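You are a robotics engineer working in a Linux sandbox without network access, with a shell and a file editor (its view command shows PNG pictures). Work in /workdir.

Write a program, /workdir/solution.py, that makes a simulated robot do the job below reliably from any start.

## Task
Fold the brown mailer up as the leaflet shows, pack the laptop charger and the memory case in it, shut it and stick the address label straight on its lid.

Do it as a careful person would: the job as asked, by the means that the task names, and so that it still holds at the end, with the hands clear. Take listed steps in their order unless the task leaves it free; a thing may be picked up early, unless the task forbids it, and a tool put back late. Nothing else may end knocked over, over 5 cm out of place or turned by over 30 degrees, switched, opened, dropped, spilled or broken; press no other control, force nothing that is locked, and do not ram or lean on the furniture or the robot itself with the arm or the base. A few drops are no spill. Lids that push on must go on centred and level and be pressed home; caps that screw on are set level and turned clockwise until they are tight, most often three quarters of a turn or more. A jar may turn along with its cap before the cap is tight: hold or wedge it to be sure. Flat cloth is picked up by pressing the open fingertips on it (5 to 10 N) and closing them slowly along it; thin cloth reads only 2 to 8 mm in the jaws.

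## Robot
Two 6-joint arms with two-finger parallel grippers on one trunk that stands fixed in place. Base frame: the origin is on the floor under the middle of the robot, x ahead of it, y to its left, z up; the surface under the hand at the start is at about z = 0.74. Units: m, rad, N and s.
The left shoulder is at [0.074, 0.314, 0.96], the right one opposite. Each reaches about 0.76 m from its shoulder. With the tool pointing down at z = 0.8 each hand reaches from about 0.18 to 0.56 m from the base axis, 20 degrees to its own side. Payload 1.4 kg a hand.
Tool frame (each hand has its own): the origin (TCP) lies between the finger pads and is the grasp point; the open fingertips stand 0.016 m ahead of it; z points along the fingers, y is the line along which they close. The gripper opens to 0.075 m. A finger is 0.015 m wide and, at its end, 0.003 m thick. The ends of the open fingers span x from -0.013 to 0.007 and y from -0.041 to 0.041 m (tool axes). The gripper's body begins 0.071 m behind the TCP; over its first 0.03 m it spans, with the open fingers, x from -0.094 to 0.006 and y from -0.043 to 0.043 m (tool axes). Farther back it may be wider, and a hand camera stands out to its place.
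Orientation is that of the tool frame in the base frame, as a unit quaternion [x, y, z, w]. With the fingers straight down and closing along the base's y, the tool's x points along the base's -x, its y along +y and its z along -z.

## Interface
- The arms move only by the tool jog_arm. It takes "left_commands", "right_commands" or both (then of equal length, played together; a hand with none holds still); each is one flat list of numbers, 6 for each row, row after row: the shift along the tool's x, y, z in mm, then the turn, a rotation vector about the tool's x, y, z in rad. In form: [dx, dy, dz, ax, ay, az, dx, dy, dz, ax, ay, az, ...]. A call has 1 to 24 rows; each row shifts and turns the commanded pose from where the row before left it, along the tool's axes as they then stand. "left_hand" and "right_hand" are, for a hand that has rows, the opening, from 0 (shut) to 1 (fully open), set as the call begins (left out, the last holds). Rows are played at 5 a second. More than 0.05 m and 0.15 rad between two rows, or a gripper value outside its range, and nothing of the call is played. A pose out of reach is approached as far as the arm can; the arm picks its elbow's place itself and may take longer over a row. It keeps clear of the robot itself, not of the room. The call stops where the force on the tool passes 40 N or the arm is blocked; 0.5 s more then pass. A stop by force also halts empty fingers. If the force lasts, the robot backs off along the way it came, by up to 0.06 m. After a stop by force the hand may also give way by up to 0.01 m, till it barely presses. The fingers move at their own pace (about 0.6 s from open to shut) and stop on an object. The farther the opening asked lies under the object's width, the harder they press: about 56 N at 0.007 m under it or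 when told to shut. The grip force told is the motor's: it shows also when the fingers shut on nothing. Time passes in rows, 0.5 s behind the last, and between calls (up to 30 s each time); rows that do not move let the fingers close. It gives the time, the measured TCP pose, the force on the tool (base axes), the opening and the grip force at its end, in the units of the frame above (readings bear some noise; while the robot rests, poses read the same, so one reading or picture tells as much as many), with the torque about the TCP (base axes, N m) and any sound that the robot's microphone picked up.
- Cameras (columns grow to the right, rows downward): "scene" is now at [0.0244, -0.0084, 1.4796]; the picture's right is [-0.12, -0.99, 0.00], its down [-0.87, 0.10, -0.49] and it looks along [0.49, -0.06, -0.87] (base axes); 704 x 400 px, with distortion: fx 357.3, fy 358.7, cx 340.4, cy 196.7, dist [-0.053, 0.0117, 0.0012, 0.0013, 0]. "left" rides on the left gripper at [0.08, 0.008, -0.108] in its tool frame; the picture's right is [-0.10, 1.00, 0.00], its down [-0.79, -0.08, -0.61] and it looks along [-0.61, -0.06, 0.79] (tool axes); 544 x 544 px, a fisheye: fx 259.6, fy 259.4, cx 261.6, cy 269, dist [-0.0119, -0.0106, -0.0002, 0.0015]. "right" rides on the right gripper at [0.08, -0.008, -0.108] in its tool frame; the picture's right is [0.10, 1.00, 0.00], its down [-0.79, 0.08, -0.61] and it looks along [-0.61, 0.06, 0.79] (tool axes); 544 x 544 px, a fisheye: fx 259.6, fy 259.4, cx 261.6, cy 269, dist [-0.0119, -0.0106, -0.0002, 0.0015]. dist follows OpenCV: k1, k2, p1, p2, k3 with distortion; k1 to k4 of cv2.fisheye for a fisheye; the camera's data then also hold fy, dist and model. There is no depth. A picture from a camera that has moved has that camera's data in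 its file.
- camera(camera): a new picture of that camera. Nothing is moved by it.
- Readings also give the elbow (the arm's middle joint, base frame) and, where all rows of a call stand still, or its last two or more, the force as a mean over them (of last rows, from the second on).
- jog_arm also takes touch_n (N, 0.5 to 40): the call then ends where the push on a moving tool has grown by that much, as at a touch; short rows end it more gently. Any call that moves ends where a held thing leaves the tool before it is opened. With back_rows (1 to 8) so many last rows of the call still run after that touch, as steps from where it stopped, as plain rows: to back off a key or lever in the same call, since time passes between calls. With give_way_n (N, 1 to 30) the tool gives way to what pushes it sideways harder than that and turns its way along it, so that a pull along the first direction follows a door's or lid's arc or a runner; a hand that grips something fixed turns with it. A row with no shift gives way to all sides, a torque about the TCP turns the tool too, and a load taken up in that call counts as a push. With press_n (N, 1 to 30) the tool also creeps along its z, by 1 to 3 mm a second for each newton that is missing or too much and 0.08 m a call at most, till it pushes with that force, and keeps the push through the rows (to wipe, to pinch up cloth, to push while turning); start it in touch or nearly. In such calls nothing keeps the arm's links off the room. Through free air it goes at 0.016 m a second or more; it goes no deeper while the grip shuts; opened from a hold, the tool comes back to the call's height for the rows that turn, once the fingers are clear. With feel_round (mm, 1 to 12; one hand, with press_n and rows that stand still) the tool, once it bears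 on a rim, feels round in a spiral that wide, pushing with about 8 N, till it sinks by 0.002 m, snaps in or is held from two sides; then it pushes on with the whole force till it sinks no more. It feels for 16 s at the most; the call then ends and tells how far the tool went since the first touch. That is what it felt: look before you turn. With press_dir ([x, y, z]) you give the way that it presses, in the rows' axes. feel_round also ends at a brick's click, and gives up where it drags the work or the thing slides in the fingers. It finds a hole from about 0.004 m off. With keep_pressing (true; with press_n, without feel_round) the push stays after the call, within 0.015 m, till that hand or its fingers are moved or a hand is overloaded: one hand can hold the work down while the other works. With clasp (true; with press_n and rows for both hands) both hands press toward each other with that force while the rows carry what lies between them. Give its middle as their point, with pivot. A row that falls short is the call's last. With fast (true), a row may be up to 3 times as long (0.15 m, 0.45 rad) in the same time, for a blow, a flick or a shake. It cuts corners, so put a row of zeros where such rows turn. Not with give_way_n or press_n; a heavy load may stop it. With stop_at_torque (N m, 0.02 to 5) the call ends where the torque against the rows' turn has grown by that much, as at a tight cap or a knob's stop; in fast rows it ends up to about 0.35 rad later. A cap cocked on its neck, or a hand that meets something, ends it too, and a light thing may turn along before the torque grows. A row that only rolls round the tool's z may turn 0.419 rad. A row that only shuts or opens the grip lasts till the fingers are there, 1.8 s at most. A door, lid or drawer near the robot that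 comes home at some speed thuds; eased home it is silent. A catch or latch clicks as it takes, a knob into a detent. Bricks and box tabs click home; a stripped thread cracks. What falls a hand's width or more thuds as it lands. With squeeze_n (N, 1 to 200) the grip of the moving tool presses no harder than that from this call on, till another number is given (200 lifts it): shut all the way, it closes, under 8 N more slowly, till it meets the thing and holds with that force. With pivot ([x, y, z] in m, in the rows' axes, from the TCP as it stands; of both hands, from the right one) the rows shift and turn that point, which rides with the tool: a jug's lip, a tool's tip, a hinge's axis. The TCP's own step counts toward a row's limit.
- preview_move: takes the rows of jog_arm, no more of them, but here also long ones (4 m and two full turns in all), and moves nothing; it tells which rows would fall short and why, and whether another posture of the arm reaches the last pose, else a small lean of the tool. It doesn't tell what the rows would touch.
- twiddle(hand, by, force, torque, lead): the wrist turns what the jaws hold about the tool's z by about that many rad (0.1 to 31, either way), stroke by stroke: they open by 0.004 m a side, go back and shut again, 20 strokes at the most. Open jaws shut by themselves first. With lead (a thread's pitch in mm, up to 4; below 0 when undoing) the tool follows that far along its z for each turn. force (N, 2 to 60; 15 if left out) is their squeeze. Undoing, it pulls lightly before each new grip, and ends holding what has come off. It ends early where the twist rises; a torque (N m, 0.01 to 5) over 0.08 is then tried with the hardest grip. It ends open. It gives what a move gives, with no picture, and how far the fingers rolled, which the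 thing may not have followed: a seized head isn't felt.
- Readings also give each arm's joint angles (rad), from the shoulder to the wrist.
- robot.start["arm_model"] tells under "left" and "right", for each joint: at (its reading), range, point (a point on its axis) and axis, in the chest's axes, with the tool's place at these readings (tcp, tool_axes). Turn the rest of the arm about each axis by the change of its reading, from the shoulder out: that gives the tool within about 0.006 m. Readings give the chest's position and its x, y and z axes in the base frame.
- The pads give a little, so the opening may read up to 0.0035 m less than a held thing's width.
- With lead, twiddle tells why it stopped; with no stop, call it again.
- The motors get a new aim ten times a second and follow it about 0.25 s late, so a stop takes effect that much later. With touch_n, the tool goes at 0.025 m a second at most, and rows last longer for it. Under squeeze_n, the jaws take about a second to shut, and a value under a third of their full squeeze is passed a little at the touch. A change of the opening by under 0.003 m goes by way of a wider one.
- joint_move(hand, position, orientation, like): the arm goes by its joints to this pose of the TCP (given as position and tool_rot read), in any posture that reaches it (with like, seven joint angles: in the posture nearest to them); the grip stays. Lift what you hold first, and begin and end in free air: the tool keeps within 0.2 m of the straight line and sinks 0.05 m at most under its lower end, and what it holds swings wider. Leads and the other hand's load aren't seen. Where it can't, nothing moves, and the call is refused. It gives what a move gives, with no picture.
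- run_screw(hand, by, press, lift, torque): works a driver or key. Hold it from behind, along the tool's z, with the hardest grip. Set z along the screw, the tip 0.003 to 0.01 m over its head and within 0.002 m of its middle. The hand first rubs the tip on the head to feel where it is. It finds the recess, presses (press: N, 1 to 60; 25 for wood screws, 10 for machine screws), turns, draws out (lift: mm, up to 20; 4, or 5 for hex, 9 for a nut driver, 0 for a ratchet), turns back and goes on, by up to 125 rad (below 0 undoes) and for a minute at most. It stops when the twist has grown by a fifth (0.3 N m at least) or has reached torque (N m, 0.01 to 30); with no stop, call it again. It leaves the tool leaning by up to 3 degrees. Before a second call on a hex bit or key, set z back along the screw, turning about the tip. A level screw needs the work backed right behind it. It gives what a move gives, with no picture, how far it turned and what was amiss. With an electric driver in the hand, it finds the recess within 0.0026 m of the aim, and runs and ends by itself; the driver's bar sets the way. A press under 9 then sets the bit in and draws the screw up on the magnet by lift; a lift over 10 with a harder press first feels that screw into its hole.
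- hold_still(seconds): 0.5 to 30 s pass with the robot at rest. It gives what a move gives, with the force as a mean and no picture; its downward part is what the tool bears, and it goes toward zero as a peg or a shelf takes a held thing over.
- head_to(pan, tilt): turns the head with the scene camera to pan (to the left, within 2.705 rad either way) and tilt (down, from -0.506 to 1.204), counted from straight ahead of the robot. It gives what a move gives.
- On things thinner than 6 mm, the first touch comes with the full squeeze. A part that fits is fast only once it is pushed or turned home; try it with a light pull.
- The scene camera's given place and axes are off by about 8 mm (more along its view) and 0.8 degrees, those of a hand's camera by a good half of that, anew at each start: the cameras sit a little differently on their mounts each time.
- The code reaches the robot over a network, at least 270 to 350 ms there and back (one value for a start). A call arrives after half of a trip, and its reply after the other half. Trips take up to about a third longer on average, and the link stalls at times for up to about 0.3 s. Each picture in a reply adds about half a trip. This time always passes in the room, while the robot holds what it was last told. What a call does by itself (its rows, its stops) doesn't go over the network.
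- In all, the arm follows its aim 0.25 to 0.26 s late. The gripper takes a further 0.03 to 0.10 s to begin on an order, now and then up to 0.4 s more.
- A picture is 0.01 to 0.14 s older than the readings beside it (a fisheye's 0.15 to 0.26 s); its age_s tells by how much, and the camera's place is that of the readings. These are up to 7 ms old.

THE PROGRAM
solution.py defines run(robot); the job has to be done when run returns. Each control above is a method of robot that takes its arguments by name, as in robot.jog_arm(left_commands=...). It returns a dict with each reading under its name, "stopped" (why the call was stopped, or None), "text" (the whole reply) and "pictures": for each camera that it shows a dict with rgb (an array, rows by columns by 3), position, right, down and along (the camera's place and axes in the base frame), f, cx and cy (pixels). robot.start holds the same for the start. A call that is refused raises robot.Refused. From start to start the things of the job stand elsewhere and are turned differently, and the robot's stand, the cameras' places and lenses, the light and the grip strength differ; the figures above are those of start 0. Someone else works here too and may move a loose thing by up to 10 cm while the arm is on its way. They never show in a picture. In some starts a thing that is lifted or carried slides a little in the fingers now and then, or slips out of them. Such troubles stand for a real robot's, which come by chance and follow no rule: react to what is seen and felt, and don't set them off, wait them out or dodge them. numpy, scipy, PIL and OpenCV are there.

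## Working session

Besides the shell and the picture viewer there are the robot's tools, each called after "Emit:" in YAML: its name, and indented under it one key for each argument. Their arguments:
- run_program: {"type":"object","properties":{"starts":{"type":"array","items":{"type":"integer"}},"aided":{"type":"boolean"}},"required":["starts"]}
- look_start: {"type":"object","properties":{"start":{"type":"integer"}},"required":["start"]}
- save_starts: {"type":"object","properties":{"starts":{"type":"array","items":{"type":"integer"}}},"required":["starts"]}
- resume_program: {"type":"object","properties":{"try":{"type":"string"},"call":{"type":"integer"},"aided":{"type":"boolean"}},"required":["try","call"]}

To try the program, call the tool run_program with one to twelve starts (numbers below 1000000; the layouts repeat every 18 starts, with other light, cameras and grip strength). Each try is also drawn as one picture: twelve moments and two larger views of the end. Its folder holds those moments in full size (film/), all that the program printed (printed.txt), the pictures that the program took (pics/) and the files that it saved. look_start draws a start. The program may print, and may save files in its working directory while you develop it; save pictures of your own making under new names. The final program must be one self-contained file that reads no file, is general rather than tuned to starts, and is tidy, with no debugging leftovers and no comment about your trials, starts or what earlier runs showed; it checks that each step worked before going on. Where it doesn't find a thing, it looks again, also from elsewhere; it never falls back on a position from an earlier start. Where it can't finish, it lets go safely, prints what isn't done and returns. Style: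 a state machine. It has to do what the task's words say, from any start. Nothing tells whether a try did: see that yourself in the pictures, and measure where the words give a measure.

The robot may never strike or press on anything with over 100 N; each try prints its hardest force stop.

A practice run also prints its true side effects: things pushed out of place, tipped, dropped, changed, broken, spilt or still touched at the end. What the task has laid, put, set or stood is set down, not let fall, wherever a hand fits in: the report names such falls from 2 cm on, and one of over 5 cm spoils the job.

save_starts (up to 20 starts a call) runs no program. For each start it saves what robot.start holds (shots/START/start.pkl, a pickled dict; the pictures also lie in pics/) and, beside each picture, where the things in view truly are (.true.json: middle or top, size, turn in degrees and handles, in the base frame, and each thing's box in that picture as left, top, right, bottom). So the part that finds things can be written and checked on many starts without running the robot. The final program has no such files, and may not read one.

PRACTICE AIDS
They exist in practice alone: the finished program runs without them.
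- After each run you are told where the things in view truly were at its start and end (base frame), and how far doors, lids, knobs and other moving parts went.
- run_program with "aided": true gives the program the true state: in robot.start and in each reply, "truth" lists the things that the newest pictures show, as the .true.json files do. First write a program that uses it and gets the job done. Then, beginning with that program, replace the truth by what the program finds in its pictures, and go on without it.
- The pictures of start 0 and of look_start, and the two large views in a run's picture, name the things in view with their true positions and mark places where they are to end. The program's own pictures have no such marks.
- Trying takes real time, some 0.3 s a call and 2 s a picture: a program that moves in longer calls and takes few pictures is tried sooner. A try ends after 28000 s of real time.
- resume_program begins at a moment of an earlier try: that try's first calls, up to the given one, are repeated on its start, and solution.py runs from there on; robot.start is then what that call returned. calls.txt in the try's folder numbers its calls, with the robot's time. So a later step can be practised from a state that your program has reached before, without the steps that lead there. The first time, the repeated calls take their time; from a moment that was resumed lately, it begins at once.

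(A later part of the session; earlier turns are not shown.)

```bash
cd /workdir; cat dev/look.py dev/things.py; sed -n 1,75p dev/base.py; cat tmp/sum.sh
```

```text
# ---------------------------------------------------------------- looking
SHUT = dict(B=(89, 92), L=(88, 92), T=(86, 90))
AJAR = dict(L=(-10, 78), T=(20, 90))
LOCKED = dict(o=90, t=80, i=100, fe=90, be=90)
VANTAGES = ((0.28, 0.42, 1.0), (0.3, 0.2, 1.0), (0.42, 0.33, 0.97))


def body_of(name, pose, margin=0):
    x, y, z = SIZE[name]
    return apply(pose, block(x + margin, y + margin, 0, z))


def sight(rig, camera="scene"):
    """A new picture, where its camera truly is, and what of the robot stands in its way."""
    picture = rig.picture(camera)
    hidden = [PLATFORM] + [body for h, arm in rig.arms.items() for body in (arm.bodies()[1:2] if h == camera else arm.bodies())]
    return picture, picture.pose @ rig.seat if camera == "scene" else rig.arms[camera].camera_pose(), hidden


def settle_camera(rig, picture, spread):
    """Fits the scene camera's seat to the flat blank, whose place is known within the spread (mm, mm, degrees)."""
    seen, information, share = fit_blank(picture, inv(rig.box) @ picture.pose @ rig.seat)
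    if share < 0.4:
        return False
    weight = np.linalg.cholesky(information / 4).T
    scale = np.r_[[0.006] * 3, [0.01] * 3, spread]

    def residual(x):
        gap = inv(shifted(rig.box, x[6:]) @ seen) @ picture.pose @ twist(x)
        return np.r_[weight @ np.r_[gap[:3, 3], logrot(gap[:3, :3])], x / scale]

    x = least_squares(residual, np.zeros(9), x_scale=scale).x
    rig.box, rig.seat = shifted(rig.box, x[6:]), twist(x)
    say('seat', share, x[:6] * 1000, x[6:])
    return True


def find_mailer(rig):
    """Finds the flat blank, with the head turned this way and that until it shows."""
    park(rig)
    for pan, tilt in ((0, 1.0), (0.15, 0.9), (-0.15, 1.1)):
        rig.note(rig.robot.head_to(pan=pan, tilt=tilt))
        picture = rig.picture("scene")
        rig.box = find_blank(picture)
        if settle_camera(rig, picture, (100, 100, 20)):
            rig.floor = floor_before(picture, picture.pose @ rig.seat)
            return
    raise Trouble("no flat mailer is to be seen")


def look(rig, *changes, hands=HANDS):
    """Takes the hands away and sees where the mailer is and how it is folded.

    Each change is one guess at what has become of the folds: the ranges that they now lie in.
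    """
    park(rig, hands)
    picture, camera, hidden = rig.seen = sight(rig)
    hidden = hidden + [body_of(LABEL, rig.things[LABEL], 25)]

    def best_from(box):
        return max((fit_mailer(picture, camera, box, rig.folds, {**leeway(rig.folds), **change}, hidden)
                    for change in changes or [{}]), key=lambda fit: fit.score)

    fit = best_from(rig.box)
    if fit.quality < 0.8:
        say('WIDE', fit.quality)
        moves = product((-70, 0, 70), (-70, 0, 70), (-25, 0, 25))
        moved = max((fit_mailer(picture, camera, shifted(rig.box, m), fit.folds, {}, hidden) for m in moves), key=lambda fit: fit.score)
        fit = max(fit, best_from(moved.pose), key=lambda fit: fit.score)
    rig.box, rig.folds = fit.pose, fit.folds
    rig.folds.update({side + n: angle for side in "lr" if rolled(fit.folds, side) for n, angle in LOCKED.items()})
    compare(rig, fit)
    if fit.quality < 0.55:
        raise Trouble("the mailer does not look as it should")


def search(rig, name, picture, camera, hidden):
    """The thing where it was last seen or put, or else the best match anywhere."""
    if name in rig.things:
        fit = fit_thing(picture, camera, colours(picture, camera, hidden), name, rig.things[name], [0], hidden, name == LABEL)
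        if fit.quality > 0.5 or fit.quality > 0.25 and name != LABEL and in_box(rig.box, fit.pose, name):
            return fit.pose
    fit = find_thing(picture, camera, name, hidden)
    return fit.pose if fit.quality > 0.42 else None


def locate(rig, name):
    """Finds an item, or the label on its feeder: in the last scene picture, or else with a hand's camera."""
    hand = "right" if name == LABEL else "left"
    walls = [apply(panel_poses(rig.box, rig.folds)["F"], PANELS["F"][3])] if rig.folds["F"] > 60 else []
    covers = walls + [body_of(CASE, rig.things[CASE])] if name == CHARGER else walls
    picture, camera, hidden = rig.seen
    pose = search(rig, name, picture, camera, hidden + covers + [rig.floor])
    for x, y, z in VANTAGES:
        if pose is None:
            say('VANTAGE', name)
            rig.move({hand: [frame([x, rig.arms[hand].side * y, z], DOWN)]}, grip={hand: 0.075}, rest=1)
            picture, camera, hidden = sight(rig, hand)
            pose = search(rig, name, picture, camera, hidden + covers)
    if pose is None:
        raise Trouble(f"the {name} is not to be found")
    rig.things[name] = pose
    compare_thing(rig, name)


def find_items(rig):
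    look(rig)
    locate(rig, CASE)
    locate(rig, CHARGER)


def look_closely(rig, hand, name):
    """Corrects the place of the thing below the hand. Gives the shift in mm, or None if the thing is gone."""
    picture, camera, hidden = sight(rig, hand)
    before = rig.things[name]
    fit = fit_thing(picture, camera, colours(picture, camera, hidden), name, before, [0], hidden, name == LABEL)
    say('close', name, fit.quality, off_by(fit.pose, before))
    if fit.quality < 0.3:
        return None
    rig.things[name] = fit.pose
    compare_thing(rig, name)
    return max(off_by(fit.pose, before))


# ---------------------------------------------------------------- the loose things
CHARGER, CASE, LABEL = "laptop charger", "memory case", "address label"
SIZE = {CHARGER: (105, 44, 22), CASE: (82, 42, 16), LABEL: (76, 114, 0)}
FEEDER_TOP = TABLE + 0.075


def block(x, y, low, high, ahead=0):
    return slab([(sx * x / 2, ahead + sy * y / 2) for sx in (-1, 1) for sy in (-1, 1)], low, high) / 1000


def colours(picture, camera, hidden):
    """The picture's colours as shares of the table's."""
    view = View(picture, camera, np.array([camera[0, 3] * 0.3 + 0.3, camera[1, 3], TABLE]), 0.3, 0.004, hidden)
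    near = view.paint(view.blank(), slab([(0.25, -0.5), (0.62, -0.5), (0.62, 0.42), (0.25, 0.42)], TABLE, TABLE), 1)
    seen = sample(picture.rgb, view.uv)[view.shown & (near > 0)].astype(float)
    table = np.median(seen[seen[:, 0] > np.median(seen[:, 0])], axis=0) if len(seen) > 50 else picture.rgb.max((0, 1))
    return cv2.GaussianBlur((picture.rgb / table).astype(np.float32), (0, 0), 0.5)


def likeness(name, rgb, white=1.5):
    """From 1, where the colour is that of the thing, down to -1."""
    r, g, b = np.moveaxis(rgb, -1, 0)
    like = {CHARGER: lambda: np.minimum((0.64 - np.maximum(g, b)) / 0.15, (b - r + 0.03) / 0.04),
            CASE: lambda: (b - 1.35 * r - 0.1) / 0.15,
            LABEL: lambda: np.minimum((b / white - 0.68) / 0.12, (r - 0.5) / 0.1)}[name]()
    return np.clip(like, -1, 1)


def fit_thing(picture, camera, rgb, name, guess, turns, hidden, on_feeder=False):
    """The pose near the guess, or near its turns, where the thing's outline matches best, and how well (1 at best)."""
    view = View(picture, camera, guess[:3, 3], 0.14, 0.0007, hidden)
    seen, (x, y, z) = sample(rgb, view.uv), SIZE[name]
    middle = view.shown & (view.paint(view.blank(), apply(guess, block(60, 60, 0, z)), 1) > 0)
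    white = max(1.15, np.percentile(seen[middle, 2], 85)) if middle.any() else 1.5
    view.weigh(likeness(name, seen, white), likeness(CHARGER, seen), np.ones(view.shown.shape))
    lettering = block(x - 14, y - 14, 0, 0) if name == LABEL else block(60, 27, z, z)
    parts = [block(120, 118, -75, 0, 25) if on_feeder else block(x + 16, y + 16, 0, z), block(x, y, 0, z), lettering]

    def sums(move):
        drawing = view.blank()
        for mark, points in enumerate(parts, 1):
            view.paint(drawing, apply(shifted(guess, move), points), mark)
        return view.sums(drawing, 4), drawing

    def score(move):
        if np.hypot(*move[:2]) > 65:
            return -np.inf
        like, dark, _ = sums(move)[0]
        return like[2] + 0.3 * like[3] + (0.3 * dark[1] if on_feeder else -0.5 * like[1])

    move = max((climb(score, np.array([0, 0, turn], float), np.eye(3), (10, 4)) for turn in turns), key=lambda f: f[1])[0]
    move, best = climb(score, move, np.eye(3), (2, 1, 0.4))
    (like, dark, area), drawing = sums(move)
    around = (dark[1] if on_feeder else -like[1]) / max(area[1], 1)
    shown = area[2] / max(view.area * (drawing == 2).sum(), 1)
    return Fit(shifted(guess, move), None, best, min(like[2] / max(area[2], 1), around + 0.3, 2 * shown - 0.3))


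def find_thing(picture, camera, name, hidden):
    """The best match for an item within the left hand's range, or for the label on its feeder within the right one's."""
    rgb, height = colours(picture, camera, hidden), FEEDER_TOP if name == LABEL else TABLE
    X, Y = np.meshgrid(np.arange(0.16, 0.72, 0.004), np.arange(-0.15, 0.58, 0.004) * (-1 if name == LABEL else 1))
    uv = picture.project(np.stack([X, Y, np.full(X.shape, height + SIZE[name][2] / 2000)], -1), camera)
    top, shown = sample(rgb, uv), picture.inside(uv)
    view = View(picture, camera, np.array([X.mean(), Y.mean(), height]), 0.7, 0.005, hidden)
    shown &= sample(view.shown.astype(np.float32), view.corners(np.c_[X.ravel(), Y.ravel(), np.full(X.size, height)]).reshape(*X.shape, 2) / 16) > 0.5

    def blob(of, narrow, wide):
        found = ((likeness(of, top) > 0) & shown).astype(np.float32)
        return [cv2.GaussianBlur(found, (0, 0), size) for size in (narrow, wide)]

    near, far = blob(name, 4, 12)
    promise = near * blob(CHARGER, 4, 12)[1] if name == LABEL else near - 1.3 * far
    fits = []
    for _ in range(6):
        k = np.unravel_index(promise.argmax(), X.shape)
        promise[np.hypot(X - X[k], Y - Y[k]) < 0.06] = -1
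        turns = range(0, 360 if name == LABEL else 180, 45)
        fits.append(fit_thing(picture, camera, rgb, name, frame([X[k], Y[k], height]), turns, hidden, name == LABEL))
        if fits[-1].quality > 0.6:
            break
    return max(fits, key=lambda fit: fit.quality)


def floor_before(picture, camera):
    """The strip between the robot and where the table comes into view."""
    xs = np.arange(0.16, 0.3, 0.002)
    view = picture.top_view(frame([0, 0, TABLE]), xs, np.arange(-0.3, 0.3, 0.004), camera)[0]
    edge = xs[np.median(np.diff(channels(view)[1], axis=1), axis=0).argmax()] + 0.003
    return slab([(0.1, -0.7), (edge, -0.7), (edge, 0.7), (0.1, 0.7)], TABLE, TABLE)
import re
from collections import Counter, namedtuple
from contextlib import suppress
from itertools import product

import numpy as np
import cv2
from scipy.optimize import least_squares
from scipy.spatial.transform import Rotation as Rot

HANDS = ("left", "right")
TABLE = 0.74


def unit(v):
    v = np.asarray(v, float)
    return v / np.linalg.norm(v)


def rotvec(v):
    return cv2.Rodrigues(np.asarray(v, float))[0]


def logrot(R):
    return Rot.from_matrix(R).as_rotvec()


def rx(deg):
    return rotvec([np.radians(deg), 0, 0])


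def ry(deg):
    return rotvec([0, np.radians(deg), 0])


def rz(deg):
    return rotvec([0, 0, np.radians(deg)])


def frame(p=(0, 0, 0), R=None):
    T = np.eye(4)
    T[:3, 3] = p
    if R is not None:
        T[:3, :3] = R
    return T


def inv(T):
    return frame(-T[:3, :3].T @ T[:3, 3], T[:3, :3].T)


def apply(T, P):
    return np.asarray(P, float) @ T[:3, :3].T + T[:3, 3]


def twist(x):
    return frame(x[:3], rotvec(x[3:6]))


def hinge(point, axis, angle):
    R = rotvec(np.asarray(axis, float) * angle)
    return frame(point - R @ point, R)


def blend(A, B, s):
    turn = logrot(A[:3, :3].T @ B[:3, :3])
    return frame(A[:3, 3] + s * (B[:3, 3] - A[:3, 3]), A[:3, :3] @ rotvec(turn * s))


DOWN = np.diag([-1.0, 1.0, -1.0])


def tool_pose(reply, hand):
    return frame(reply[hand + "_position"], Rot.from_quat(reply[hand + "_tool_rot"]).as_matrix())

n=${1:-$(ls runs | tail -1 | cut -c1-3)}
for d in runs/${n}_*; do echo "== ${d#runs/}: $(grep MARK $d/out.txt | awk '{printf "%s@%s ", $2, $3}' | sed -E 's/[a-z_]+[0-9]+@([0-9]+) ([a-z_]+[0-9]+@\1 )/\2/g; s/[a-z_]+[0-9]+@([0-9]+) ([a-z_]+[0-9]+@\1 )/\2/g; s/^.*(nick_strips1)/\1/')"; grep -E "Trouble:|Error|Refused" $d/out.txt | tail -1 | cut -c1-200; done
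```

```bash
cd /workdir; for s in 14 2 1; do echo "== $s"; awk '/MARK shut1/,/MARK (shut2|fetch)/' runs/070_start$s/out.txt | cut -c1-190 | sed -E 's/ (l|r)(be|fe|i|o|t)=[0-9]+(\/[0-9]+)?//g'; done
```

```text
== 14
MARK shut1 466 t 1154.3 00:19:00
resync right [-2.2  1.9  0.3]
#469 rim l(91,-9,71)F(1,-1,2)w70 B=84 F=84 L=-5 T=51 lw=94 rw=95 |363,22,-89
#470 rim held l(94,-9,67)F(-1,-0,14)w70 B=84 F=84 L=-5 T=51 lw=94 rw=95 |363,22,-89
#471 behind r(-6,121,153)F(-3,7,1)w0 B=84 F=84 L=-5 T=51 lw=94 rw=95 |363,22,-89
#472 lid 70 r(-7,45,165)F(-2,6,2)w0 l(93,-10,67)F(1,-0,16)w70 B=90 F=84 L=11 T=51 lw=94 rw=95 |363,22,-89
#473 lid bent r(-13,-9,124)F(-1,3,1)w0 l(93,-10,67)F(-1,1,15)w70 B=90 F=84 L=50 T=51 lw=99 rw=95 |363,22,-89
#474 lid done r(-6,60,233)F(0,-0,-2)w0 B=91 F=84 L=24 T=51 lw=94 rw=95 |363,22,-89
resync right [ 1.7 -2.1 -1.6]
#476 look q0.83 |362,22,-89 err-0,-0,-0.0 F=84/84 B=90/91 L=25/24 T=48/51 lw=88/94 rw=88/95
resync right [-2.6 -0.7  1.5]
#478 above r(-18,4,228)F(5,-5,-4)w70 B=91 F=84 L=24 T=50 lw=94 rw=95 |363,22,-89
#479 lowered r(-20,-27,146)F(-2,2,1)w70 B=91 F=84 L=43 T=62 lw=96 rw=95 |363,22,-89
#480 45 80 [-15.  -58.9 125.8] [-14.  -63.5 128.5] r(-18,-27,125)F(2,-4,0)w73 B=91 F=84 L=46 T=73 lw=97 rw=95 |363,22,-89
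#481 43 94 [-15.  -54.1 113.9] [-14.6 -61.1 113.6] r(-19,-29,115)F(-1,1,3)w65 B=91 F=84 L=52 T=82 lw=100 rw=95 |363,22,-89
#482 42 107 [-15.  -47.1 106.7] [-14.6 -55.1 104.8] r(-19,-27,109)F(-4,2,3)w57 B=91 F=84 L=55 T=95 lw=101 rw=95 |363,22,-89
#483 41 109 [-15.  -46.5 104.2] [-14.4 -51.6 103. ] r(-19,-24,108)F(0,-3,2)w56 B=91 F=84 L=55 T=101 lw=101 rw=95 |363,22,-89
#484 39 109 [-15.  -47.8 100.4] [-14.5 -47.3 101. ] r(-19,-20,108)F(2,-3,3)w56 B=91 F=84 L=55 T=110 lw=100 rw=95 |363,22,-89
#485 31 107 [-15.  -53.2  85.3] [-15.9 -47.3  86.1] r(-20,-21,97)F(1,-3,2)w58 B=91 F=84 L=57 T=115 lw=101 rw=95 |363,22,-89
#486 24 106 [-15.  -55.7  71.3] [-16.8 -48.2  75.5] r(-21,-23,90)F(-1,-1,2)w58 B=91 F=84 L=58 T=115 lw=101 rw=95 |363,22,-89
#487 eased r(-22,-31,92)F(2,-1,2)w66 B=91 F=84 L=58 T=103 lw=99 rw=95 |363,22,-89
#488 down r(-23,-36,84)F(1,-1,5)w75 B=91 F=84 L=73 T=67 lw=95 rw=95 |363,22,-89
#490 shut r(-22,-39,71)F(0,-1,10)w75 B=91 F=84 L=84 T=43 lw=94 rw=95 |363,22,-89
#491 off r(-21,-40,132)F(-1,-0,-1)w75 B=91 F=84 L=50 T=57 lw=94 rw=95 |363,22,-89
resync right [ 0.7 -3.1 -1.3]
#493 look q0.98 |364,22,-89 err-0,1,-0.0 F=87 B=90 L=53 T=32 lw=86/94 rw=87
MARK shut2 493 t 1212.4 00:21:11
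== 2
MARK shut1 406 t 929.9 00:12:56
#409 rim l(89,-6,72)F(-0,-3,1)w70 B=84 F=84 L=-4 T=50 lw=94 rw=94 |362,22,-88
#410 rim held l(91,-5,69)F(1,-2,19)w70 B=84 F=84 L=-4 T=50 lw=94 rw=94 |362,22,-88
#411 behind r(-8,118,152)F(3,-7,-1)w0 B=84 F=84 L=-4 T=50 lw=94 rw=94 |362,22,-88
#412 lid 70 r(-11,49,165)F(-1,4,0)w0 l(89,-6,69)F(-0,-1,18)w70 B=86 F=84 L=16 T=50 lw=97 rw=94 |362,22,-89
#413 lid bent r(-16,-2,131)F(-0,4,3)w0 l(90,-6,69)F(1,-1,18)w70 B=91 F=84 L=44 T=50 lw=118 rw=94 |362,22,-89
#414 lid done r(-11,58,230)F(1,-3,-3)w0 B=91 F=84 L=20 T=50 lw=105 rw=94 |362,22,-89
#416 look q0.80 |387,21,-89 err2,24,0.2 F=87/84 B=90/91 L=32/20! T=36/50! lw=88/106! rw=90/94
#418 above r(-21,-13,213)F(3,-5,-4)w70 B=91 F=84 L=20 T=50 lw=106 rw=94 |362,22,-89
#419 lowered r(-21,-34,145)F(-2,1,3)w70 B=91 F=84 L=35 T=83 lw=112 rw=94 |362,22,-89
#420 45 80 [-15.  -58.9 125.8] [-16.2 -67.4 128.3] r(-21,-31,124)F(1,-3,4)w70 B=91 F=84 L=39 T=98 lw=114 rw=94 |362,22,-89
#421 43 94 [-15.  -54.1 113.9] [-15.9 -58.4 116.8] r(-20,-26,118)F(-2,2,4)w65 B=91 F=84 L=42 T=116 lw=116 rw=94 |362,22,-89
#422 42 107 [-15.  -47.1 106.7] [-15.5 -58.5 110.2] r(-20,-30,114)F(-1,-3,5)w58 B=90 F=84 L=47 T=116 lw=116 rw=94 |362,22,-89
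#423 41 109 [-15.  -46.5 104.2] [-14.9 -57.6 101.5] r(-20,-30,107)F(-1,-4,5)w56 B=86 F=84 L=55 T=116 lw=116 rw=94 |362,22,-88
#424 39 109 [-15.  -47.8 100.4] [-14.7 -56.8  98.5] r(-19,-29,104)F(-3,-4,5)w56 B=85 F=84 L=58 T=116 lw=116 rw=94 |362,22,-88
#425 31 107 [-15.  -53.2  85.3] [-14.9 -57.5  89. ] r(-19,-31,99)F(2,-8,9)w58 B=84 F=84 L=59 T=116 lw=116 rw=94 |364,22,-88
#426 24 106 [-15.  -55.7  71.3] [-15.5 -57.8  76.5] r(-20,-32,90)F(1,-9,11)w60 B=84 F=84 L=62 T=116 lw=117 rw=94 |364,22,-88
#427 eased r(-20,-23,98)F(3,-2,6)w66 B=85 F=84 L=46 T=115 lw=106 rw=94 |365,22,-88
#428 down r(-23,-17,98)F(4,-3,10)w75 B=85 F=84 L=38 T=108 lw=103 rw=94 |365,22,-88
#430 shut r(-24,-7,91)F(4,-1,14)w75 B=85 F=84 L=53 T=108 lw=94 rw=94 |367,23,-88 tilt11
#431 off r(-22,-7,151)F(-4,3,-0)w75 B=85 F=84 L=28 T=67 lw=94 rw=94 |374,21,-89
WIDE 0.647333817974484
#433 look q0.65 |361,20,-89 err1,-13,-0.3 F=83 B=92 L=14 T=79 lw=93/94!! rw=88
MARK shut2 433 t 989.8 00:15:15
== 1
MARK shut1 410 t 967.3 00:14:05
#413 rim l(90,-5,72)F(0,-2,3)w70 B=84 F=85 L=-3 T=50 lw=94 rw=93 |365,22,-89
#414 rim held l(94,-5,67)F(1,-3,20)w70 B=84 F=85 L=-3 T=50 lw=94 rw=93 |365,22,-89
#415 behind r(-10,119,155)F(-4,8,1)w0 B=84 F=85 L=-3 T=50 lw=94 rw=93 |365,22,-89
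#416 lid 70 r(-12,46,167)F(-2,4,1)w0 l(93,-6,67)F(2,-2,20)w70 B=88 F=85 L=14 T=49 lw=94 rw=93 |365,22,-89
#417 lid bent r(-15,-15,122)F(-1,3,2)w0 l(93,-6,67)F(2,-1,20)w70 B=88 F=85 L=54 T=49 lw=94 rw=93 |365,22,-89
#418 lid done r(-10,60,233)F(3,-5,-3)w0 B=91 F=85 L=26 T=49 lw=94 rw=93 |365,22,-89
#420 look q0.83 |366,23,-90 err-0,1,-0.5 F=84/85 B=84/91 L=42 T=21/49! lw=88/94 rw=88/93
#422 above r(-22,-17,207)F(5,-3,-2)w70 B=91 F=85 L=26 T=49 lw=94 rw=93 |365,21,-89
#423 lowered r(-19,-22,148)F(-1,2,2)w70 B=91 F=85 L=26 T=49 lw=94 rw=93 |365,21,-89
#424 45 80 [-15.  -58.9 125.8] [-15.2 -55.  153.2] r(-19,-19,151)F(5,-4,13)w72 B=91 F=85 L=26 T=42 lw=94 rw=93 |365,21,-89
#426 43 94 [-15.  -54.1 113.9] [-29.8 -29.8 125.6] r(-34,2,131)F(8,-3,12)w66 B=91 F=85 L=26 T=70 lw=94 rw=93 |364,18,-90
#427 42 107 [-15.  -47.1 106.7] [-28.6 -23.6 115.6] r(-33,4,124)F(4,4,10)w58 B=91 F=85 L=26 T=82 lw=94 rw=93 |362,18,-91
#428 41 109 [-15.  -46.5 104.2] [-28.6 -23.9 114.3] r(-32,3,123)F(3,4,9)w58 B=91 F=85 L=26 T=82 lw=94 rw=93 |362,18,-91
#429 39 109 [-15.  -47.8 100.4] [-29.1 -26.1 112. ] r(-33,0,121)F(4,6,11)w58 B=91 F=85 L=26 T=82 lw=94 rw=93 |361,18,-91
#430 31 107 [-15.  -53.2  85.3] [-30.6 -34.6 100.8] r(-34,-9,114)F(6,4,11)w60 B=91 F=85 L=26 T=80 lw=94 rw=93 |361,18,-91
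#431 24 106 [-15.  -55.7  71.3] [-31.3 -38.7  89.4] r(-35,-14,105)F(5,4,11)w60 B=91 F=85 L=26 T=80 lw=94 rw=93 |361,18,-91
#432 eased r(-32,-12,107)F(4,0,5)w67 B=91 F=85 L=26 T=71 lw=94 rw=93 |359,17,-92
#433 down r(-34,-11,109)F(7,-4,12)w75 B=91 F=85 L=26 T=61 lw=94 rw=93 |359,17,-92
#435 shut r(-36,-9,104)F(6,-2,18)w75 B=91 F=84 L=26 T=63 lw=94 rw=93 |359,19,-92 tilt4
#436 off r(-37,-8,165)F(4,-3,-2)w75 B=91 F=84 L=26 T=48 lw=94 rw=93 |362,20,-93
resync left [ 3.7 -3.1 -5.6]
resync right [4.5 2.1 2.9]
#438 look q0.86 |363,21,-93 err-2,1,0.0 F=84 B=83 L=38 T=35 lw=90/94 rw=88
MARK shut2 438 t 1028.9 00:16:26
```

```bash
cd /workdir; for s in 3 2 7; do echo "== $s"; awk '/MARK fetch_label2/,0' runs/070_start$s/out.txt | cut -c1-190 | sed -E 's/ (l|r)(be|fe|i|o|t|w)=[0-9]+(\/[0-9]+)?//g' | head -24; done
```

```text
== 3
MARK fetch_label2 403 t 939.6 00:12:33
  addres 456,-396,-114 err[-0.4 -2.7] 0 z0.815 t0
resync left [-3.  -0.7  0.1]
resync right [-1.2 -1.4 -2.4]
camera [0]
resync right [-0.1  3.5  0.7]
close address label 0.7438148043347994 (np.float64(1.6000000000000458), np.float64(0.4000000000000013))
  addres 454,-395,-114 err[-2.  -2.4] 0 z0.815 t0
#408 at label r(388,-105,77)F(-2,-1,1)w30 B=91 F=84 L=91 T=88 |422,23,-76
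#409 pinched r(388,-100,84)F(-1,-1,3)w0 B=91 F=84 L=91 T=88 |422,23,-76
#410 peeled r(411,-76,171)F(-1,0,-1)w0 B=91 F=84 L=91 T=88 |422,23,-76
  label [373.5   5.8  50. ] y52 t61 [ 0. 99.]
close address label -0.13335658448076967 (np.float64(59.99999999999997), np.float64(6.999999999999999))
MARK stick_label1 411 t 957.7 00:13:00
in hand 0.03545542034823501 [-24.5  62.3] -6.999999999999997
  label [373.5   5.8  50. ] y52 t61 [ 0. 99.]
#416 laid r(17,-55,70)F(0,1,1)w0 B=91 F=84 L=91 T=88 |422,23,-76
  label [373.5   5.8  50. ] y52 t61 [ 0. 99.]
#419 pinned l(-20,-11,66)F(1,1,8)w0 B=91 F=84 L=91 T=88 |422,23,-76
  label [373.5   5.8  50. ] y52 t61 [ 0. 99.]
#420 opened r(18,-53,74)F(-0,-0,-1)w8 B=91 F=84 L=91 T=88 |422,23,-76
  label [373.5   5.8  50. ] y52 t61 [ 0. 99.]
#421 drawn r(17,-82,79)F(-0,1,1)w8 B=91 F=84 L=91 T=88 |422,23,-76
  label [373.5   5.8  50. ] y52 t61 [ 0. 99.]
== 2
MARK fetch_label2 479 t 1094.3 00:18:33
  addres 472,-355,-107 err[-0.6 -4.2] -0 z0.815 t0
camera [0, 180]
close address label 0.7774322481936594 (np.float64(3.0000000000000027), np.float64(0.39999999999999736))
  addres 470,-352,-107 err[-2.9 -1.4] -0 z0.815 t0
#484 at label r(353,-87,77)F(0,-2,-3)w30 B=87 F=87 L=95 T=84 |419,25,-75
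#485 pinched r(356,-80,92)F(-5,-5,6)w0 B=87 F=87 L=95 T=84 |419,25,-75
#486 peeled r(373,-55,170)F(0,0,-1)w0 B=87 F=87 L=95 T=84 |419,25,-75
  label [391.8 -25.3 132. ] y-33 t53 [ 87. 177.]
close address label 0.09603639930184195 (np.float64(60.00000000000003), np.float64(6.000000000000011))
MARK stick_label1 487 t 1112.5 00:19:03
in hand 0.8410512216467103 [1.6 4.1] -2.9999999999999987
  label [ 19.6  -0.1 134. ] y-2 t33 [106. 162.]
#492 laid r(14,-51,77)F(2,-2,4)w0 B=87 F=87 L=95 T=84 |419,25,-75
  label [15.1  2.2 72. ] y0 t2 [63. 81.]
#495 pinned l(-19,-11,67)F(1,-1,8)w0 B=87 F=87 L=95 T=84 |419,25,-75
  label [15.1  2.2 72. ] y0 t2 [63. 81.]
#496 opened r(16,-51,73)F(-0,-1,-2)w8 B=87 F=87 L=95 T=84 |419,25,-75
  label [14.8  1.2 68. ] y0 t2 [63. 73.]
#497 drawn r(16,-80,80)F(-0,0,-1)w8 B=87 F=87 L=95 T=84 |419,25,-75
  label [14.6  0.2 64. ] y0 t2 [63. 66.]
#502 look q0.99 |422,25,-77 F=87 B=89 L=92 T=90!!
on lid 0.9677765719171538 [15.4 -0.6] 2.000000000000003
  label [14.6  0.2 64. ] y0 t2 [63. 66.]
== 7
MARK fetch_label2 456 t 1079.2 00:16:25
  addres 323,-483,-105 err[ 1.2 -4.2] 0 z0.815 t0
camera []
resync right [-0.3 -4.  -0.8]
close address label 0.6183641470253423 (np.float64(2.599999999999991), np.float64(0.4000000000000022))
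  addres 322,-480,-105 err[-0.  -1.2] -0 z0.815 t0
MISS right 0 8 [ -46.8  -22.   172.7   -3.1   67.6 -115.7]
MISS right 0 5 [ -40.1  -13.8  172.7  -17.1   72.8 -109.8]
#461 at label r(439,-269,72)F(1,-1,2)w30 B=91 F=84 L=91 T=88 |424,25,-75
MISS right 0 5 [ -40.1  -13.8  172.7  -17.1   72.8 -109.8]
#462 pinched r(447,-261,86)F(1,0,-1)w0 B=91 F=84 L=91 T=88 |424,25,-75 stopped in row 2 (right hand): the force o
resync right [-0.2  3.   0.9]
#463 peeled r(461,-234,167)F(1,-0,-0)w0 B=91 F=84 L=91 T=88 |424,25,-75
  label [ 470.  -220.2   75. ] y-33 t0 [75. 75.]
close address label 0.5599392188032204 (np.float64(12.9999999999999), np.float64(2.9999999999999996))
  addres 334,-486,-108 err[ 0.7 -0.4] -0 z0.815 t0
#467 look q0.99 |425,26,-75 F=87 B=90 L=92 T=90
MARK fetch_label3 467 t 1103.1 00:16:59
  addres 335,-490,-108 err[ 1.6 -4.3] -0 z0.815 t0
camera []
close address label 0.6493723820973885 (np.float64(3.4000000000000696), np.float64(2.16612005980758e-16))
  addres 333,-486,-108 err[ 0.2 -0.2] -0 z0.815 t0
MISS right 0 7 [ -38.8  -18.5  172.7  -11.    75.8 -106.5]
MISS right 0 3 [ -34.6   -8.6  172.7  -26.2   79.4 -102.8]
```

```bash
cd /workdir; for s in 3 4 7 15; do echo "== $s"; awk '/MARK shut1/,/MARK (shut2|fetch)/' runs/070_start$s/out.txt | grep -vE "resync|behind|lid 70|above|rim l|off r" | cut -c1-190 | sed -E 's/ (l|r)(be|fe|i|o|t)=[0-9]+(\/[0-9]+)?//g; s/ rw=.*//; s/ F=8[0-9]//; s/\[[^]]*\] \[/[/'; done
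```

```text
== 3
MARK shut1 370 t 862.4 00:10:00
#374 rim held l(94,-9,67)F(1,-1,18)w69 B=84 L=-4 T=51 lw=94
#377 lid bent r(-12,-13,122)F(-1,3,2)w0 l(94,-10,67)F(1,-0,16)w70 B=89 L=53 T=51 lw=94
#378 lid done r(-8,58,234)F(2,-2,-2)w0 B=91 L=25 T=51 lw=94
#380 look q0.86 |364,20,-89 err1,1,-0.3/84 B=83/91 L=40/25! T=35/51! lw=88/94
#383 lowered r(-18,-30,143)F(-2,2,2)w70 B=91 L=39 T=71 lw=94
#384 45 80 [-14.1 -61.3 127.6] r(-19,-25,124)F(5,-6,2)w73 B=91 L=44 T=77 lw=94
#385 43 94 [-14.5 -61.4 113.7] r(-19,-29,115)F(-4,2,2)w65 B=91 L=52 T=81 lw=94
#386 42 107 [-13.9 -55.6 105.3] r(-19,-27,110)F(0,-3,1)w57 B=91 L=55 T=93 lw=94
#387 41 109 [-13.6 -50.7 103. ] r(-18,-23,109)F(0,-3,3)w57 B=91 L=55 T=101 lw=94
#388 39 109 [-13.7 -47.5 100.1] r(-18,-20,107)F(1,-4,3)w57 B=91 L=56 T=108 lw=94
#389 31 107 [-13.7 -51.4  84.3] r(-18,-25,95)F(-0,-2,3)w57 B=91 L=64 T=110 lw=94
#390 24 106 [-14. -53.  71.] r(-18,-27,85)F(1,-3,1)w58 B=91 L=70 T=109 lw=94
#391 eased r(-19,-34,84)F(1,-2,1)w66 B=91 L=67 T=98 lw=94
#392 down r(-19,-38,76)F(3,-3,4)w75 B=91 L=80 T=95 lw=94
#394 shut r(-19,-41,64)F(0,-1,8)w75 B=91 L=91 T=88 lw=94
#397 look q0.99 |363,20,-89 err-1,2,-0.3 B=91 L=92 T=88 lw=89
MARK shut2 397 t 921.4 00:12:05
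== 4
MARK shut1 539 t 1308.0 00:22:52
#543 rim held l(97,-8,66)F(0,2,17)w69 B=85 L=-5 T=51 lw=94
#546 lid bent r(-12,-14,123)F(-1,3,2)w0 l(97,-9,66)F(0,1,18)w69 B=91 L=53 T=50 lw=94
#547 lid done r(-10,60,234)F(2,-3,-3)w0 B=91 L=25 T=50 lw=94
#549 look q0.87 |361,22,-89 err-2,1,-0.0/84 B=88/91 L=30 T=47/50 lw=88/94
#552 lowered r(-20,-25,144)F(-3,2,3)w70 B=91 L=25 T=63 lw=94
#553 45 80 [-14.9 -64.9 128.1] r(-19,-29,124)F(4,-6,2)w70 B=91 L=25 T=69 lw=94
#554 43 94 [-14.4 -60.6 113.9] r(-19,-28,115)F(3,-4,0)w66 B=91 L=25 T=79 lw=94
#555 42 107 [-14.1 -52.5 104.9] r(-19,-24,110)F(4,-6,3)w58 B=91 L=25 T=97 lw=94
#556 41 109 [-14.2 -50.1 103.6] r(-19,-22,109)F(-1,-1,3)w56 B=91 L=25 T=102 lw=94
#557 39 109 [-14.5 -47.5 100.4] r(-19,-20,107)F(-3,1,1)w56 B=91 L=25 T=108 lw=94
#558 31 107 [-14.2 -50.2  85.2] r(-18,-23,96)F(-1,-1,2)w58 B=91 L=25 T=109 lw=94
#559 24 106 [-15.6 -52.9  71.4] r(-20,-27,85)F(-2,-1,1)w58 B=91 L=25 T=108 lw=94
#560 eased r(-23,-31,88)F(-1,3,4)w66 B=91 L=25 T=98 lw=94
#561 down r(-26,-29,89)F(1,-1,6)w75 B=91 L=25 T=98 lw=94
#563 shut r(-25,-34,68)F(1,-0,8)w75 B=91 L=25 T=92 lw=94
#566 look q0.99 |361,22,-89 err-2,1,-0.0 B=90 L=88 T=90 lw=88
MARK shut2 566 t 1368.8 00:25:19
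== 7
MARK shut1 423 t 1002.4 00:13:53
#427 rim held l(96,-8,67)F(-1,0,17)w69 B=84 L=-3 T=51 lw=94
#430 lid bent r(-15,-13,121)F(-2,6,1)w0 l(95,-8,67)F(-0,1,16)w69 B=91 L=54 T=50 lw=94
#431 lid done r(-10,60,230)F(3,-5,-3)w0 B=91 L=26 T=50 lw=94
#433 look q0.86 |364,23,-90 err0,0,-0.5/84 B=85/91 L=34/26 T=47/50 lw=88/94
#436 lowered r(-19,-27,144)F(-2,2,2)w70 B=91 L=42 T=64 lw=94
#437 45 80 [-14.8 -62.9 128.8] r(-19,-27,125)F(3,-4,1)w70 B=91 L=46 T=72 lw=94
#438 43 94 [-14.5 -61.  113. ] r(-19,-28,114)F(-1,-0,1)w65 B=91 L=53 T=79 lw=94
#439 42 107 [-14.2 -55.7 105.3] r(-19,-27,110)F(-1,-1,3)w57 B=91 L=56 T=90 lw=94
#440 41 109 [-14.2 -51.7 103.6] r(-19,-24,109)F(-0,-2,2)w56 B=91 L=56 T=98 lw=94
#441 39 109 [-14.1 -47.7 100.7] r(-19,-20,108)F(-1,-1,3)w56 B=91 L=56 T=106 lw=94
#442 31 107 [-14.4 -51.3  82.4] r(-19,-24,93)F(-1,-2,2)w58 B=91 L=65 T=107 lw=94
#443 24 106 [-14.2 -52.9  70.8] r(-19,-27,85)F(-0,-2,1)w58 B=91 L=71 T=107 lw=94
#444 eased r(-21,-34,85)F(1,1,2)w66 B=91 L=66 T=98 lw=94
#445 down r(-20,-38,78)F(-2,2,4)w75 B=91 L=79 T=96 lw=94
#447 shut r(-20,-41,64)F(-0,-0,7)w75 B=91 L=91 T=88 lw=94
#450 look q0.99 |365,24,-89 err-1,0,-0.0 B=90 L=92 T=90 lw=88
MARK shut2 450 t 1061.2 00:15:56
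== 15
MARK shut1 373 t 869.6 00:10:58
#377 rim held l(88,-6,68)F(2,-2,20)w70 B=84 L=-4 T=51 lw=93
#380 lid bent r(-17,-1,129)F(1,2,2)w0 l(88,-7,67)F(1,-1,19)w70 B=91 L=45 T=50 lw=117
#381 lid done r(-12,60,231)F(3,-4,-3)w0 B=91 L=21 T=50 lw=104
#383 look q0.83 |369,20,-89 err1,8,-0.8/84 B=88/91 L=28/21 T=45/50 lw=88/105!
#386 lowered r(-18,-28,147)F(-3,3,2)w70 B=91 L=39 T=71 lw=113
#387 45 80 [-14.8 -63.4 129.5] r(-19,-27,126)F(1,-2,3)w70 B=91 L=42 T=84 lw=115
#388 43 94 [-15.8 -57.4 115.4] r(-20,-25,117)F(-1,-1,2)w65 B=91 L=45 T=99 lw=117
#389 42 107 [-16.4 -48.4 106.6] r(-21,-20,112)F(-1,-1,3)w58 B=91 L=45 T=115 lw=117
#390 41 109 [-16.3 -47.9 105.5] r(-21,-20,111)F(-1,1,4)w55 B=91 L=45 T=116 lw=117
#391 39 109 [-16.3 -46.4 101.6] r(-21,-19,109)F(0,-2,4)w56 B=89 L=50 T=116 lw=115
#392 31 107 [-16.7 -48.5  90.5] r(-21,-22,102)F(1,-2,6)w58 B=88 L=53 T=116 lw=116
#393 24 106 [-16.  -38.8  77.2] r(-20,-14,93)F(3,-5,6)w61 B=85 L=54 T=116 lw=116
#394 eased r(-24,-5,106)F(4,1,5)w65 B=88 L=30 T=85 lw=104
#395 down r(-25,-8,107)F(4,0,12)w75 B=90 L=26 T=77 lw=105
#397 shut r(-26,2,101)F(2,-0,16)w75 B=90 L=40 T=77 lw=102
#400 look q0.86 |373,21,-89 err-0,1,-0.0 B=88 L=24 T=58 lw=90/93!
MARK shut2 400 t 930.3 00:13:16
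```

```bash
cd /workdir; sed -n 1,75p dev/shape.py
```

```text
# ---------------------------------------------------------------- the mailer's shape, drawn and compared
def list_panels():
    """Each panel's parent, a point and the axis of its crease, and its outline in the flat blank (mm)."""
    def strip(x, y0, y1):
        return [(-x, y0), (x, y0), (x, y1), (-x, y1)]

    flap = [(83, 244), (83, 285), (78, 297), (66, 302)]
    panels = {"base": (None, (0, 0), (0, 0), strip(98, -61.5, 61.5)),
              "F": ("base", (0, -61.5), (-1, 0), strip(95, -61.5, -124.5)),
              "B": ("base", (0, 61.5), (1, 0), strip(95, 61.5, 124.3)),
              "L": ("B", (0, 124.3), (1, 0), strip(87.3, 124.3, 244)),
              "T": ("L", (0, 244), (1, 0), flap + [(-x, y) for x, y in flap[::-1]])}
    ear = np.array([(95, 65), (153, 66), (153, 107), (128, 121), (95, 123)])
    wing = [(87.3, 126), (108, 134), (120, 146), (142, 178), (142, 221), (87.3, 237)]
    for side, s in (("l", -1), ("r", 1)):
        for name, parent, outline in (("fe", "F", ear * [1, -1]), ("be", "B", ear), ("w", "L", wing),
                                      ("o", "base", [(98, -61), (161, -61), (161, 61), (98, 61)]),
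                                      ("t", side + "o", [(161, -59), (168, -59), (168, 59), (161, 59)]),
                                      ("i", side + "t", [(168, -59), (230, -56.6), (230, 56.6), (168, 59)])):
            outline = np.array(outline) * [s, 1]
            panels[side + name] = (parent, (outline[0, 0], 0), (0, -s), outline)
    return {name: (parent, np.r_[point, 500 * CARD] / 1000, np.r_[axis, 0], slab(np.array(outline) / 1000, 0, CARD))
            for name, (parent, point, axis, outline) in panels.items()}


def slab(outline, low, high):
    return np.array([(x, y, z) for z in (low, high) for x, y in outline])


PLATFORM = slab([(0.06, -0.4), (0.163, -0.4), (0.163, 0.4), (0.06, 0.4)], 0.75, 0.893)
PANELS = list_panels()
CREASED = list(PANELS)[1:]      # front, back, lid, tuck flap; left and right: ears, wing, outer wall, top, inner wall
ON_LID = [name in ("L", "T", "lw", "rw") for name in PANELS]


def panel_poses(box, folds):
    poses = {"base": box}
    for name in CREASED:
        parent, point, axis, _ = PANELS[name]
        poses[name] = poses[parent] @ hinge(point, axis, np.radians(folds[name]))
    return poses


class View:
    """A picture redrawn through a plain lens that looks at a spot, to be compared with drawings."""

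    def __init__(self, picture, camera, spot, half, step, hidden=()):
        along = unit(spot - camera[:3, 3])
        right = unit(np.cross(camera[:3, 1], along))
        self.eye, self.area = camera[:3, 3], (1000 * step) ** 2
        self.into = inv(frame(self.eye, np.c_[right, np.cross(along, right), along]))
        self.f, self.n = np.linalg.norm(spot - self.eye) / step, int(half / step)
        u, v = np.meshgrid(*[np.arange(-self.n, self.n) / self.f] * 2)
        self.uv = picture.project(apply(inv(self.into), np.stack([u, v, np.ones_like(u)], -1)), camera)
        self.shown = picture.inside(self.uv)
        for points in hidden:
            self.shown &= self.paint(self.blank(), points, 1) == 0

    def corners(self, points):
        seen = apply(self.into, points)
        return np.round(16 * (self.f * seen[:, :2] / np.maximum(seen[:, 2:], 0.02) + self.n)).astype(np.int32)

    def blank(self):
        return np.zeros((2 * self.n, 2 * self.n), np.uint8)

    def paint(self, drawing, points, mark):
        """Draws the convex body with these corners."""
        cv2.fillConvexPoly(drawing, cv2.convexHull(self.corners(points)), int(mark), shift=4)
        return drawing

    def weigh(self, *maps):
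        """Takes these maps of the view as what drawings are laid over."""
        self.running = np.zeros((len(maps), self.shown.size + 1))
```

```bash
cd /workdir; awk '/MARK nick_front1/,/MARK back_wall1/' runs/070_start4/out.txt | grep -vE "resync" | cut -c1-170 | head -24; for s in 1 2 3 4 6 7 14 15; do echo "$s: $(grep -c dragged runs/070_start$s/out.txt) $(grep MARK runs/070_start$s/out.txt | awk '{printf "%s ", $2}' | sed -E 's/[a-z_]+1 //g')"; done
```

```text
MARK nick_front1 133 t 272.3 23:51:02
#136 dragged l(131,29,3)F(-0,-5,8)w0 r(133,16,3)F(-1,-6,9)w0 li=16 lw=23 ri=22 |355,21,-94
#137 dragged l(132,29,3)F(-1,-5,9)w0 r(136,29,3)F(-1,-6,8)w0 li=16 lw=23 ri=22 |355,21,-94
#138 dragged l(132,30,3)F(-2,-7,10)w0 r(136,33,3)F(0,-6,8)w0 li=16 lw=23 ri=22 |355,21,-94
#141 look q0.96 |355,22,-94 err-1,-0,0.5 lw=19 li=15/16 ri=17/22
#144 dragged l(132,27,3)F(-1,-4,9)w0 r(133,16,2)F(-2,-7,9)w0 li=16 lw=23 ri=22 |355,21,-94
#145 dragged l(132,28,3)F(-1,-6,9)w0 r(136,28,3)F(-1,-6,9)w0 li=16 lw=23 ri=22 |355,21,-93
#146 dragged l(133,28,2)F(-1,-6,9)w0 r(136,33,3)F(1,-6,8)w0 li=16 lw=23 ri=22 |355,21,-93
#149 look q0.95 |355,22,-94 err-1,-0,0.5 lw=18 li=15/16 ri=18/22
#152 dragged l(133,27,3)F(-0,-5,9)w0 r(134,16,3)F(-2,-6,9)w0 li=16 lw=23 ri=22 |355,21,-93
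#153 dragged l(133,28,3)F(0,-6,7)w0 r(136,25,3)F(-1,-8,8)w0 li=16 lw=23 ri=22 |355,21,-93
#154 dragged l(133,28,3)F(-1,-4,9)w0 r(137,32,3)F(0,-7,9)w0 li=16 lw=23 ri=22 |355,21,-93
#157 look q0.95 |355,24,-94 err-2,-0,-0.5 lw=18 li=15/16 ri=18/22
#160 dragged l(134,29,3)F(1,-4,8)w0 r(133,15,3)F(-2,-6,10)w0 li=16 lw=23 ri=22 |355,21,-93
#161 dragged l(134,29,3)F(0,-5,8)w0 r(136,28,3)F(-0,-5,9)w0 li=16 lw=23 ri=22 |355,20,-93
#162 dragged l(134,30,3)F(1,-5,8)w0 r(136,31,3)F(0,-6,10)w0 li=16 lw=23 ri=22 |355,20,-93
#165 look q0.95 |355,22,-93 err-2,-0,-0.2 lw=20 li=15/16 ri=18/22
#167 down [  52.7 -135.1    0.9] l(53,-98,1)F(-4,-1,20)w73 li=16 lw=23 ri=22 |355,20,-93
#168 felt 15.2 [  52.8 -124.5    0.6] l(52,-94,1)F(-1,-2,20)w62 li=16 lw=23 ri=22 |354,20,-93
#169 roll 0.1 l(52,-79,14)F(0,-1,14)w37 li=16 lw=23 ri=22 |353,21,-93
#171 nicked l(53,-100,118)F(-3,4,0)w73 li=16 lw=23 ri=22 |352,21,-93
#173 look q0.96 |352,23,-93 err-2,-1,-0.2 lw=20 li=16/16 ri=20/22
MARK nick_front2 173 t 369.3 23:53:23
#176 dragged l(132,29,3)F(-0,-3,7)w0 r(133,16,3)F(-1,-6,10)w0 li=16 lw=23 ri=22 |356,20,-93
1: 15 lay_ready2 lay_ready3 nick_strips2 nick_strips3 nick_wing2 nick_front2 nick_front3 nick_front4 nick_front5 back_wall2 front_wall2 ears2 ears3 ears4 side_wall2 ears5 pack2 pack3 wings2 wings3 flap2 shut2 shut3 shut4 shut5 shut6 shut7 
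2: 3 lay_ready2 lay_ready3 nick_strips2 nick_strips3 nick_wing2 nick_front2 nick_front3 back_wall2 front_wall2 ears2 ears3 ears4 side_wall2 ears5 side_wall3 ears6 pack2 pack3 wings2 wings3 flap2 shut2 shut3 shut4 fetch_label2 
3: 6 lay_ready2 lay_ready3 nick_strips2 nick_strips3 nick_strips4 nick_wing2 nick_front2 nick_front3 back_wall2 front_wall2 ears2 ears3 ears4 side_wall2 ears5 pack2 pack3 wings2 wings3 flap2 shut2 fetch_label2 
4: 45 lay_ready2 lay_ready3 nick_strips2 nick_strips3 nick_strips4 nick_wing2 nick_wing3 nick_front2 nick_front3 nick_front4 back_wall2 back_wall3 front_wall2 ears2 ears3 ears4 side_wall2 ears5 pack2 pack3 pack4 pack5 pack6 pack7 pack8 pack9 pack10 pack11 pack12 wings2 wings3 flap2 shut2 fetch_label2 
6: 36 lay_ready2 lay_ready3 nick_strips2 nick_strips3 nick_wing2 nick_wing3 nick_front2 nick_front3 back_wall2 front_wall2 front_wall3 ears2 ears3 ears4 side_wall2 ears5 side_wall3 ears6 side_wall4 ears7 side_wall5 ears8 side_wall6 ears9 side_wall7 ears10 side_wall8 ears11 
7: 33 lay_ready2 lay_ready3 nick_strips2 nick_strips3 nick_wing2 nick_front2 nick_front3 back_wall2 front_wall2 ears2 ears3 ears4 side_wall2 ears5 pack2 pack3 wings2 wings3 flap2 shut2 fetch_label2 fetch_label3 
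14: 24 lay_ready2 lay_ready3 nick_strips2 nick_strips3 nick_strips4 nick_wing2 nick_wing3 nick_front2 nick_front3 back_wall2 front_wall2 front_wall3 front_wall4 front_wall5 ears2 ears3 ears4 side_wall2 ears5 pack2 pack3 wings2 wings3 flap2 shut2 shut3 shut4 shut5 shut6 shut7 
15: 9 lay_ready2 lay_ready3 nick_strips2 nick_strips3 nick_strips4 nick_wing2 nick_front2 nick_front3 back_wall2 front_wall2 ears2 ears3 ears4 side_wall2 ears5 pack2 pack3 wings2 wings3 flap2 shut2 shut3 shut4 fetch_label2 
```

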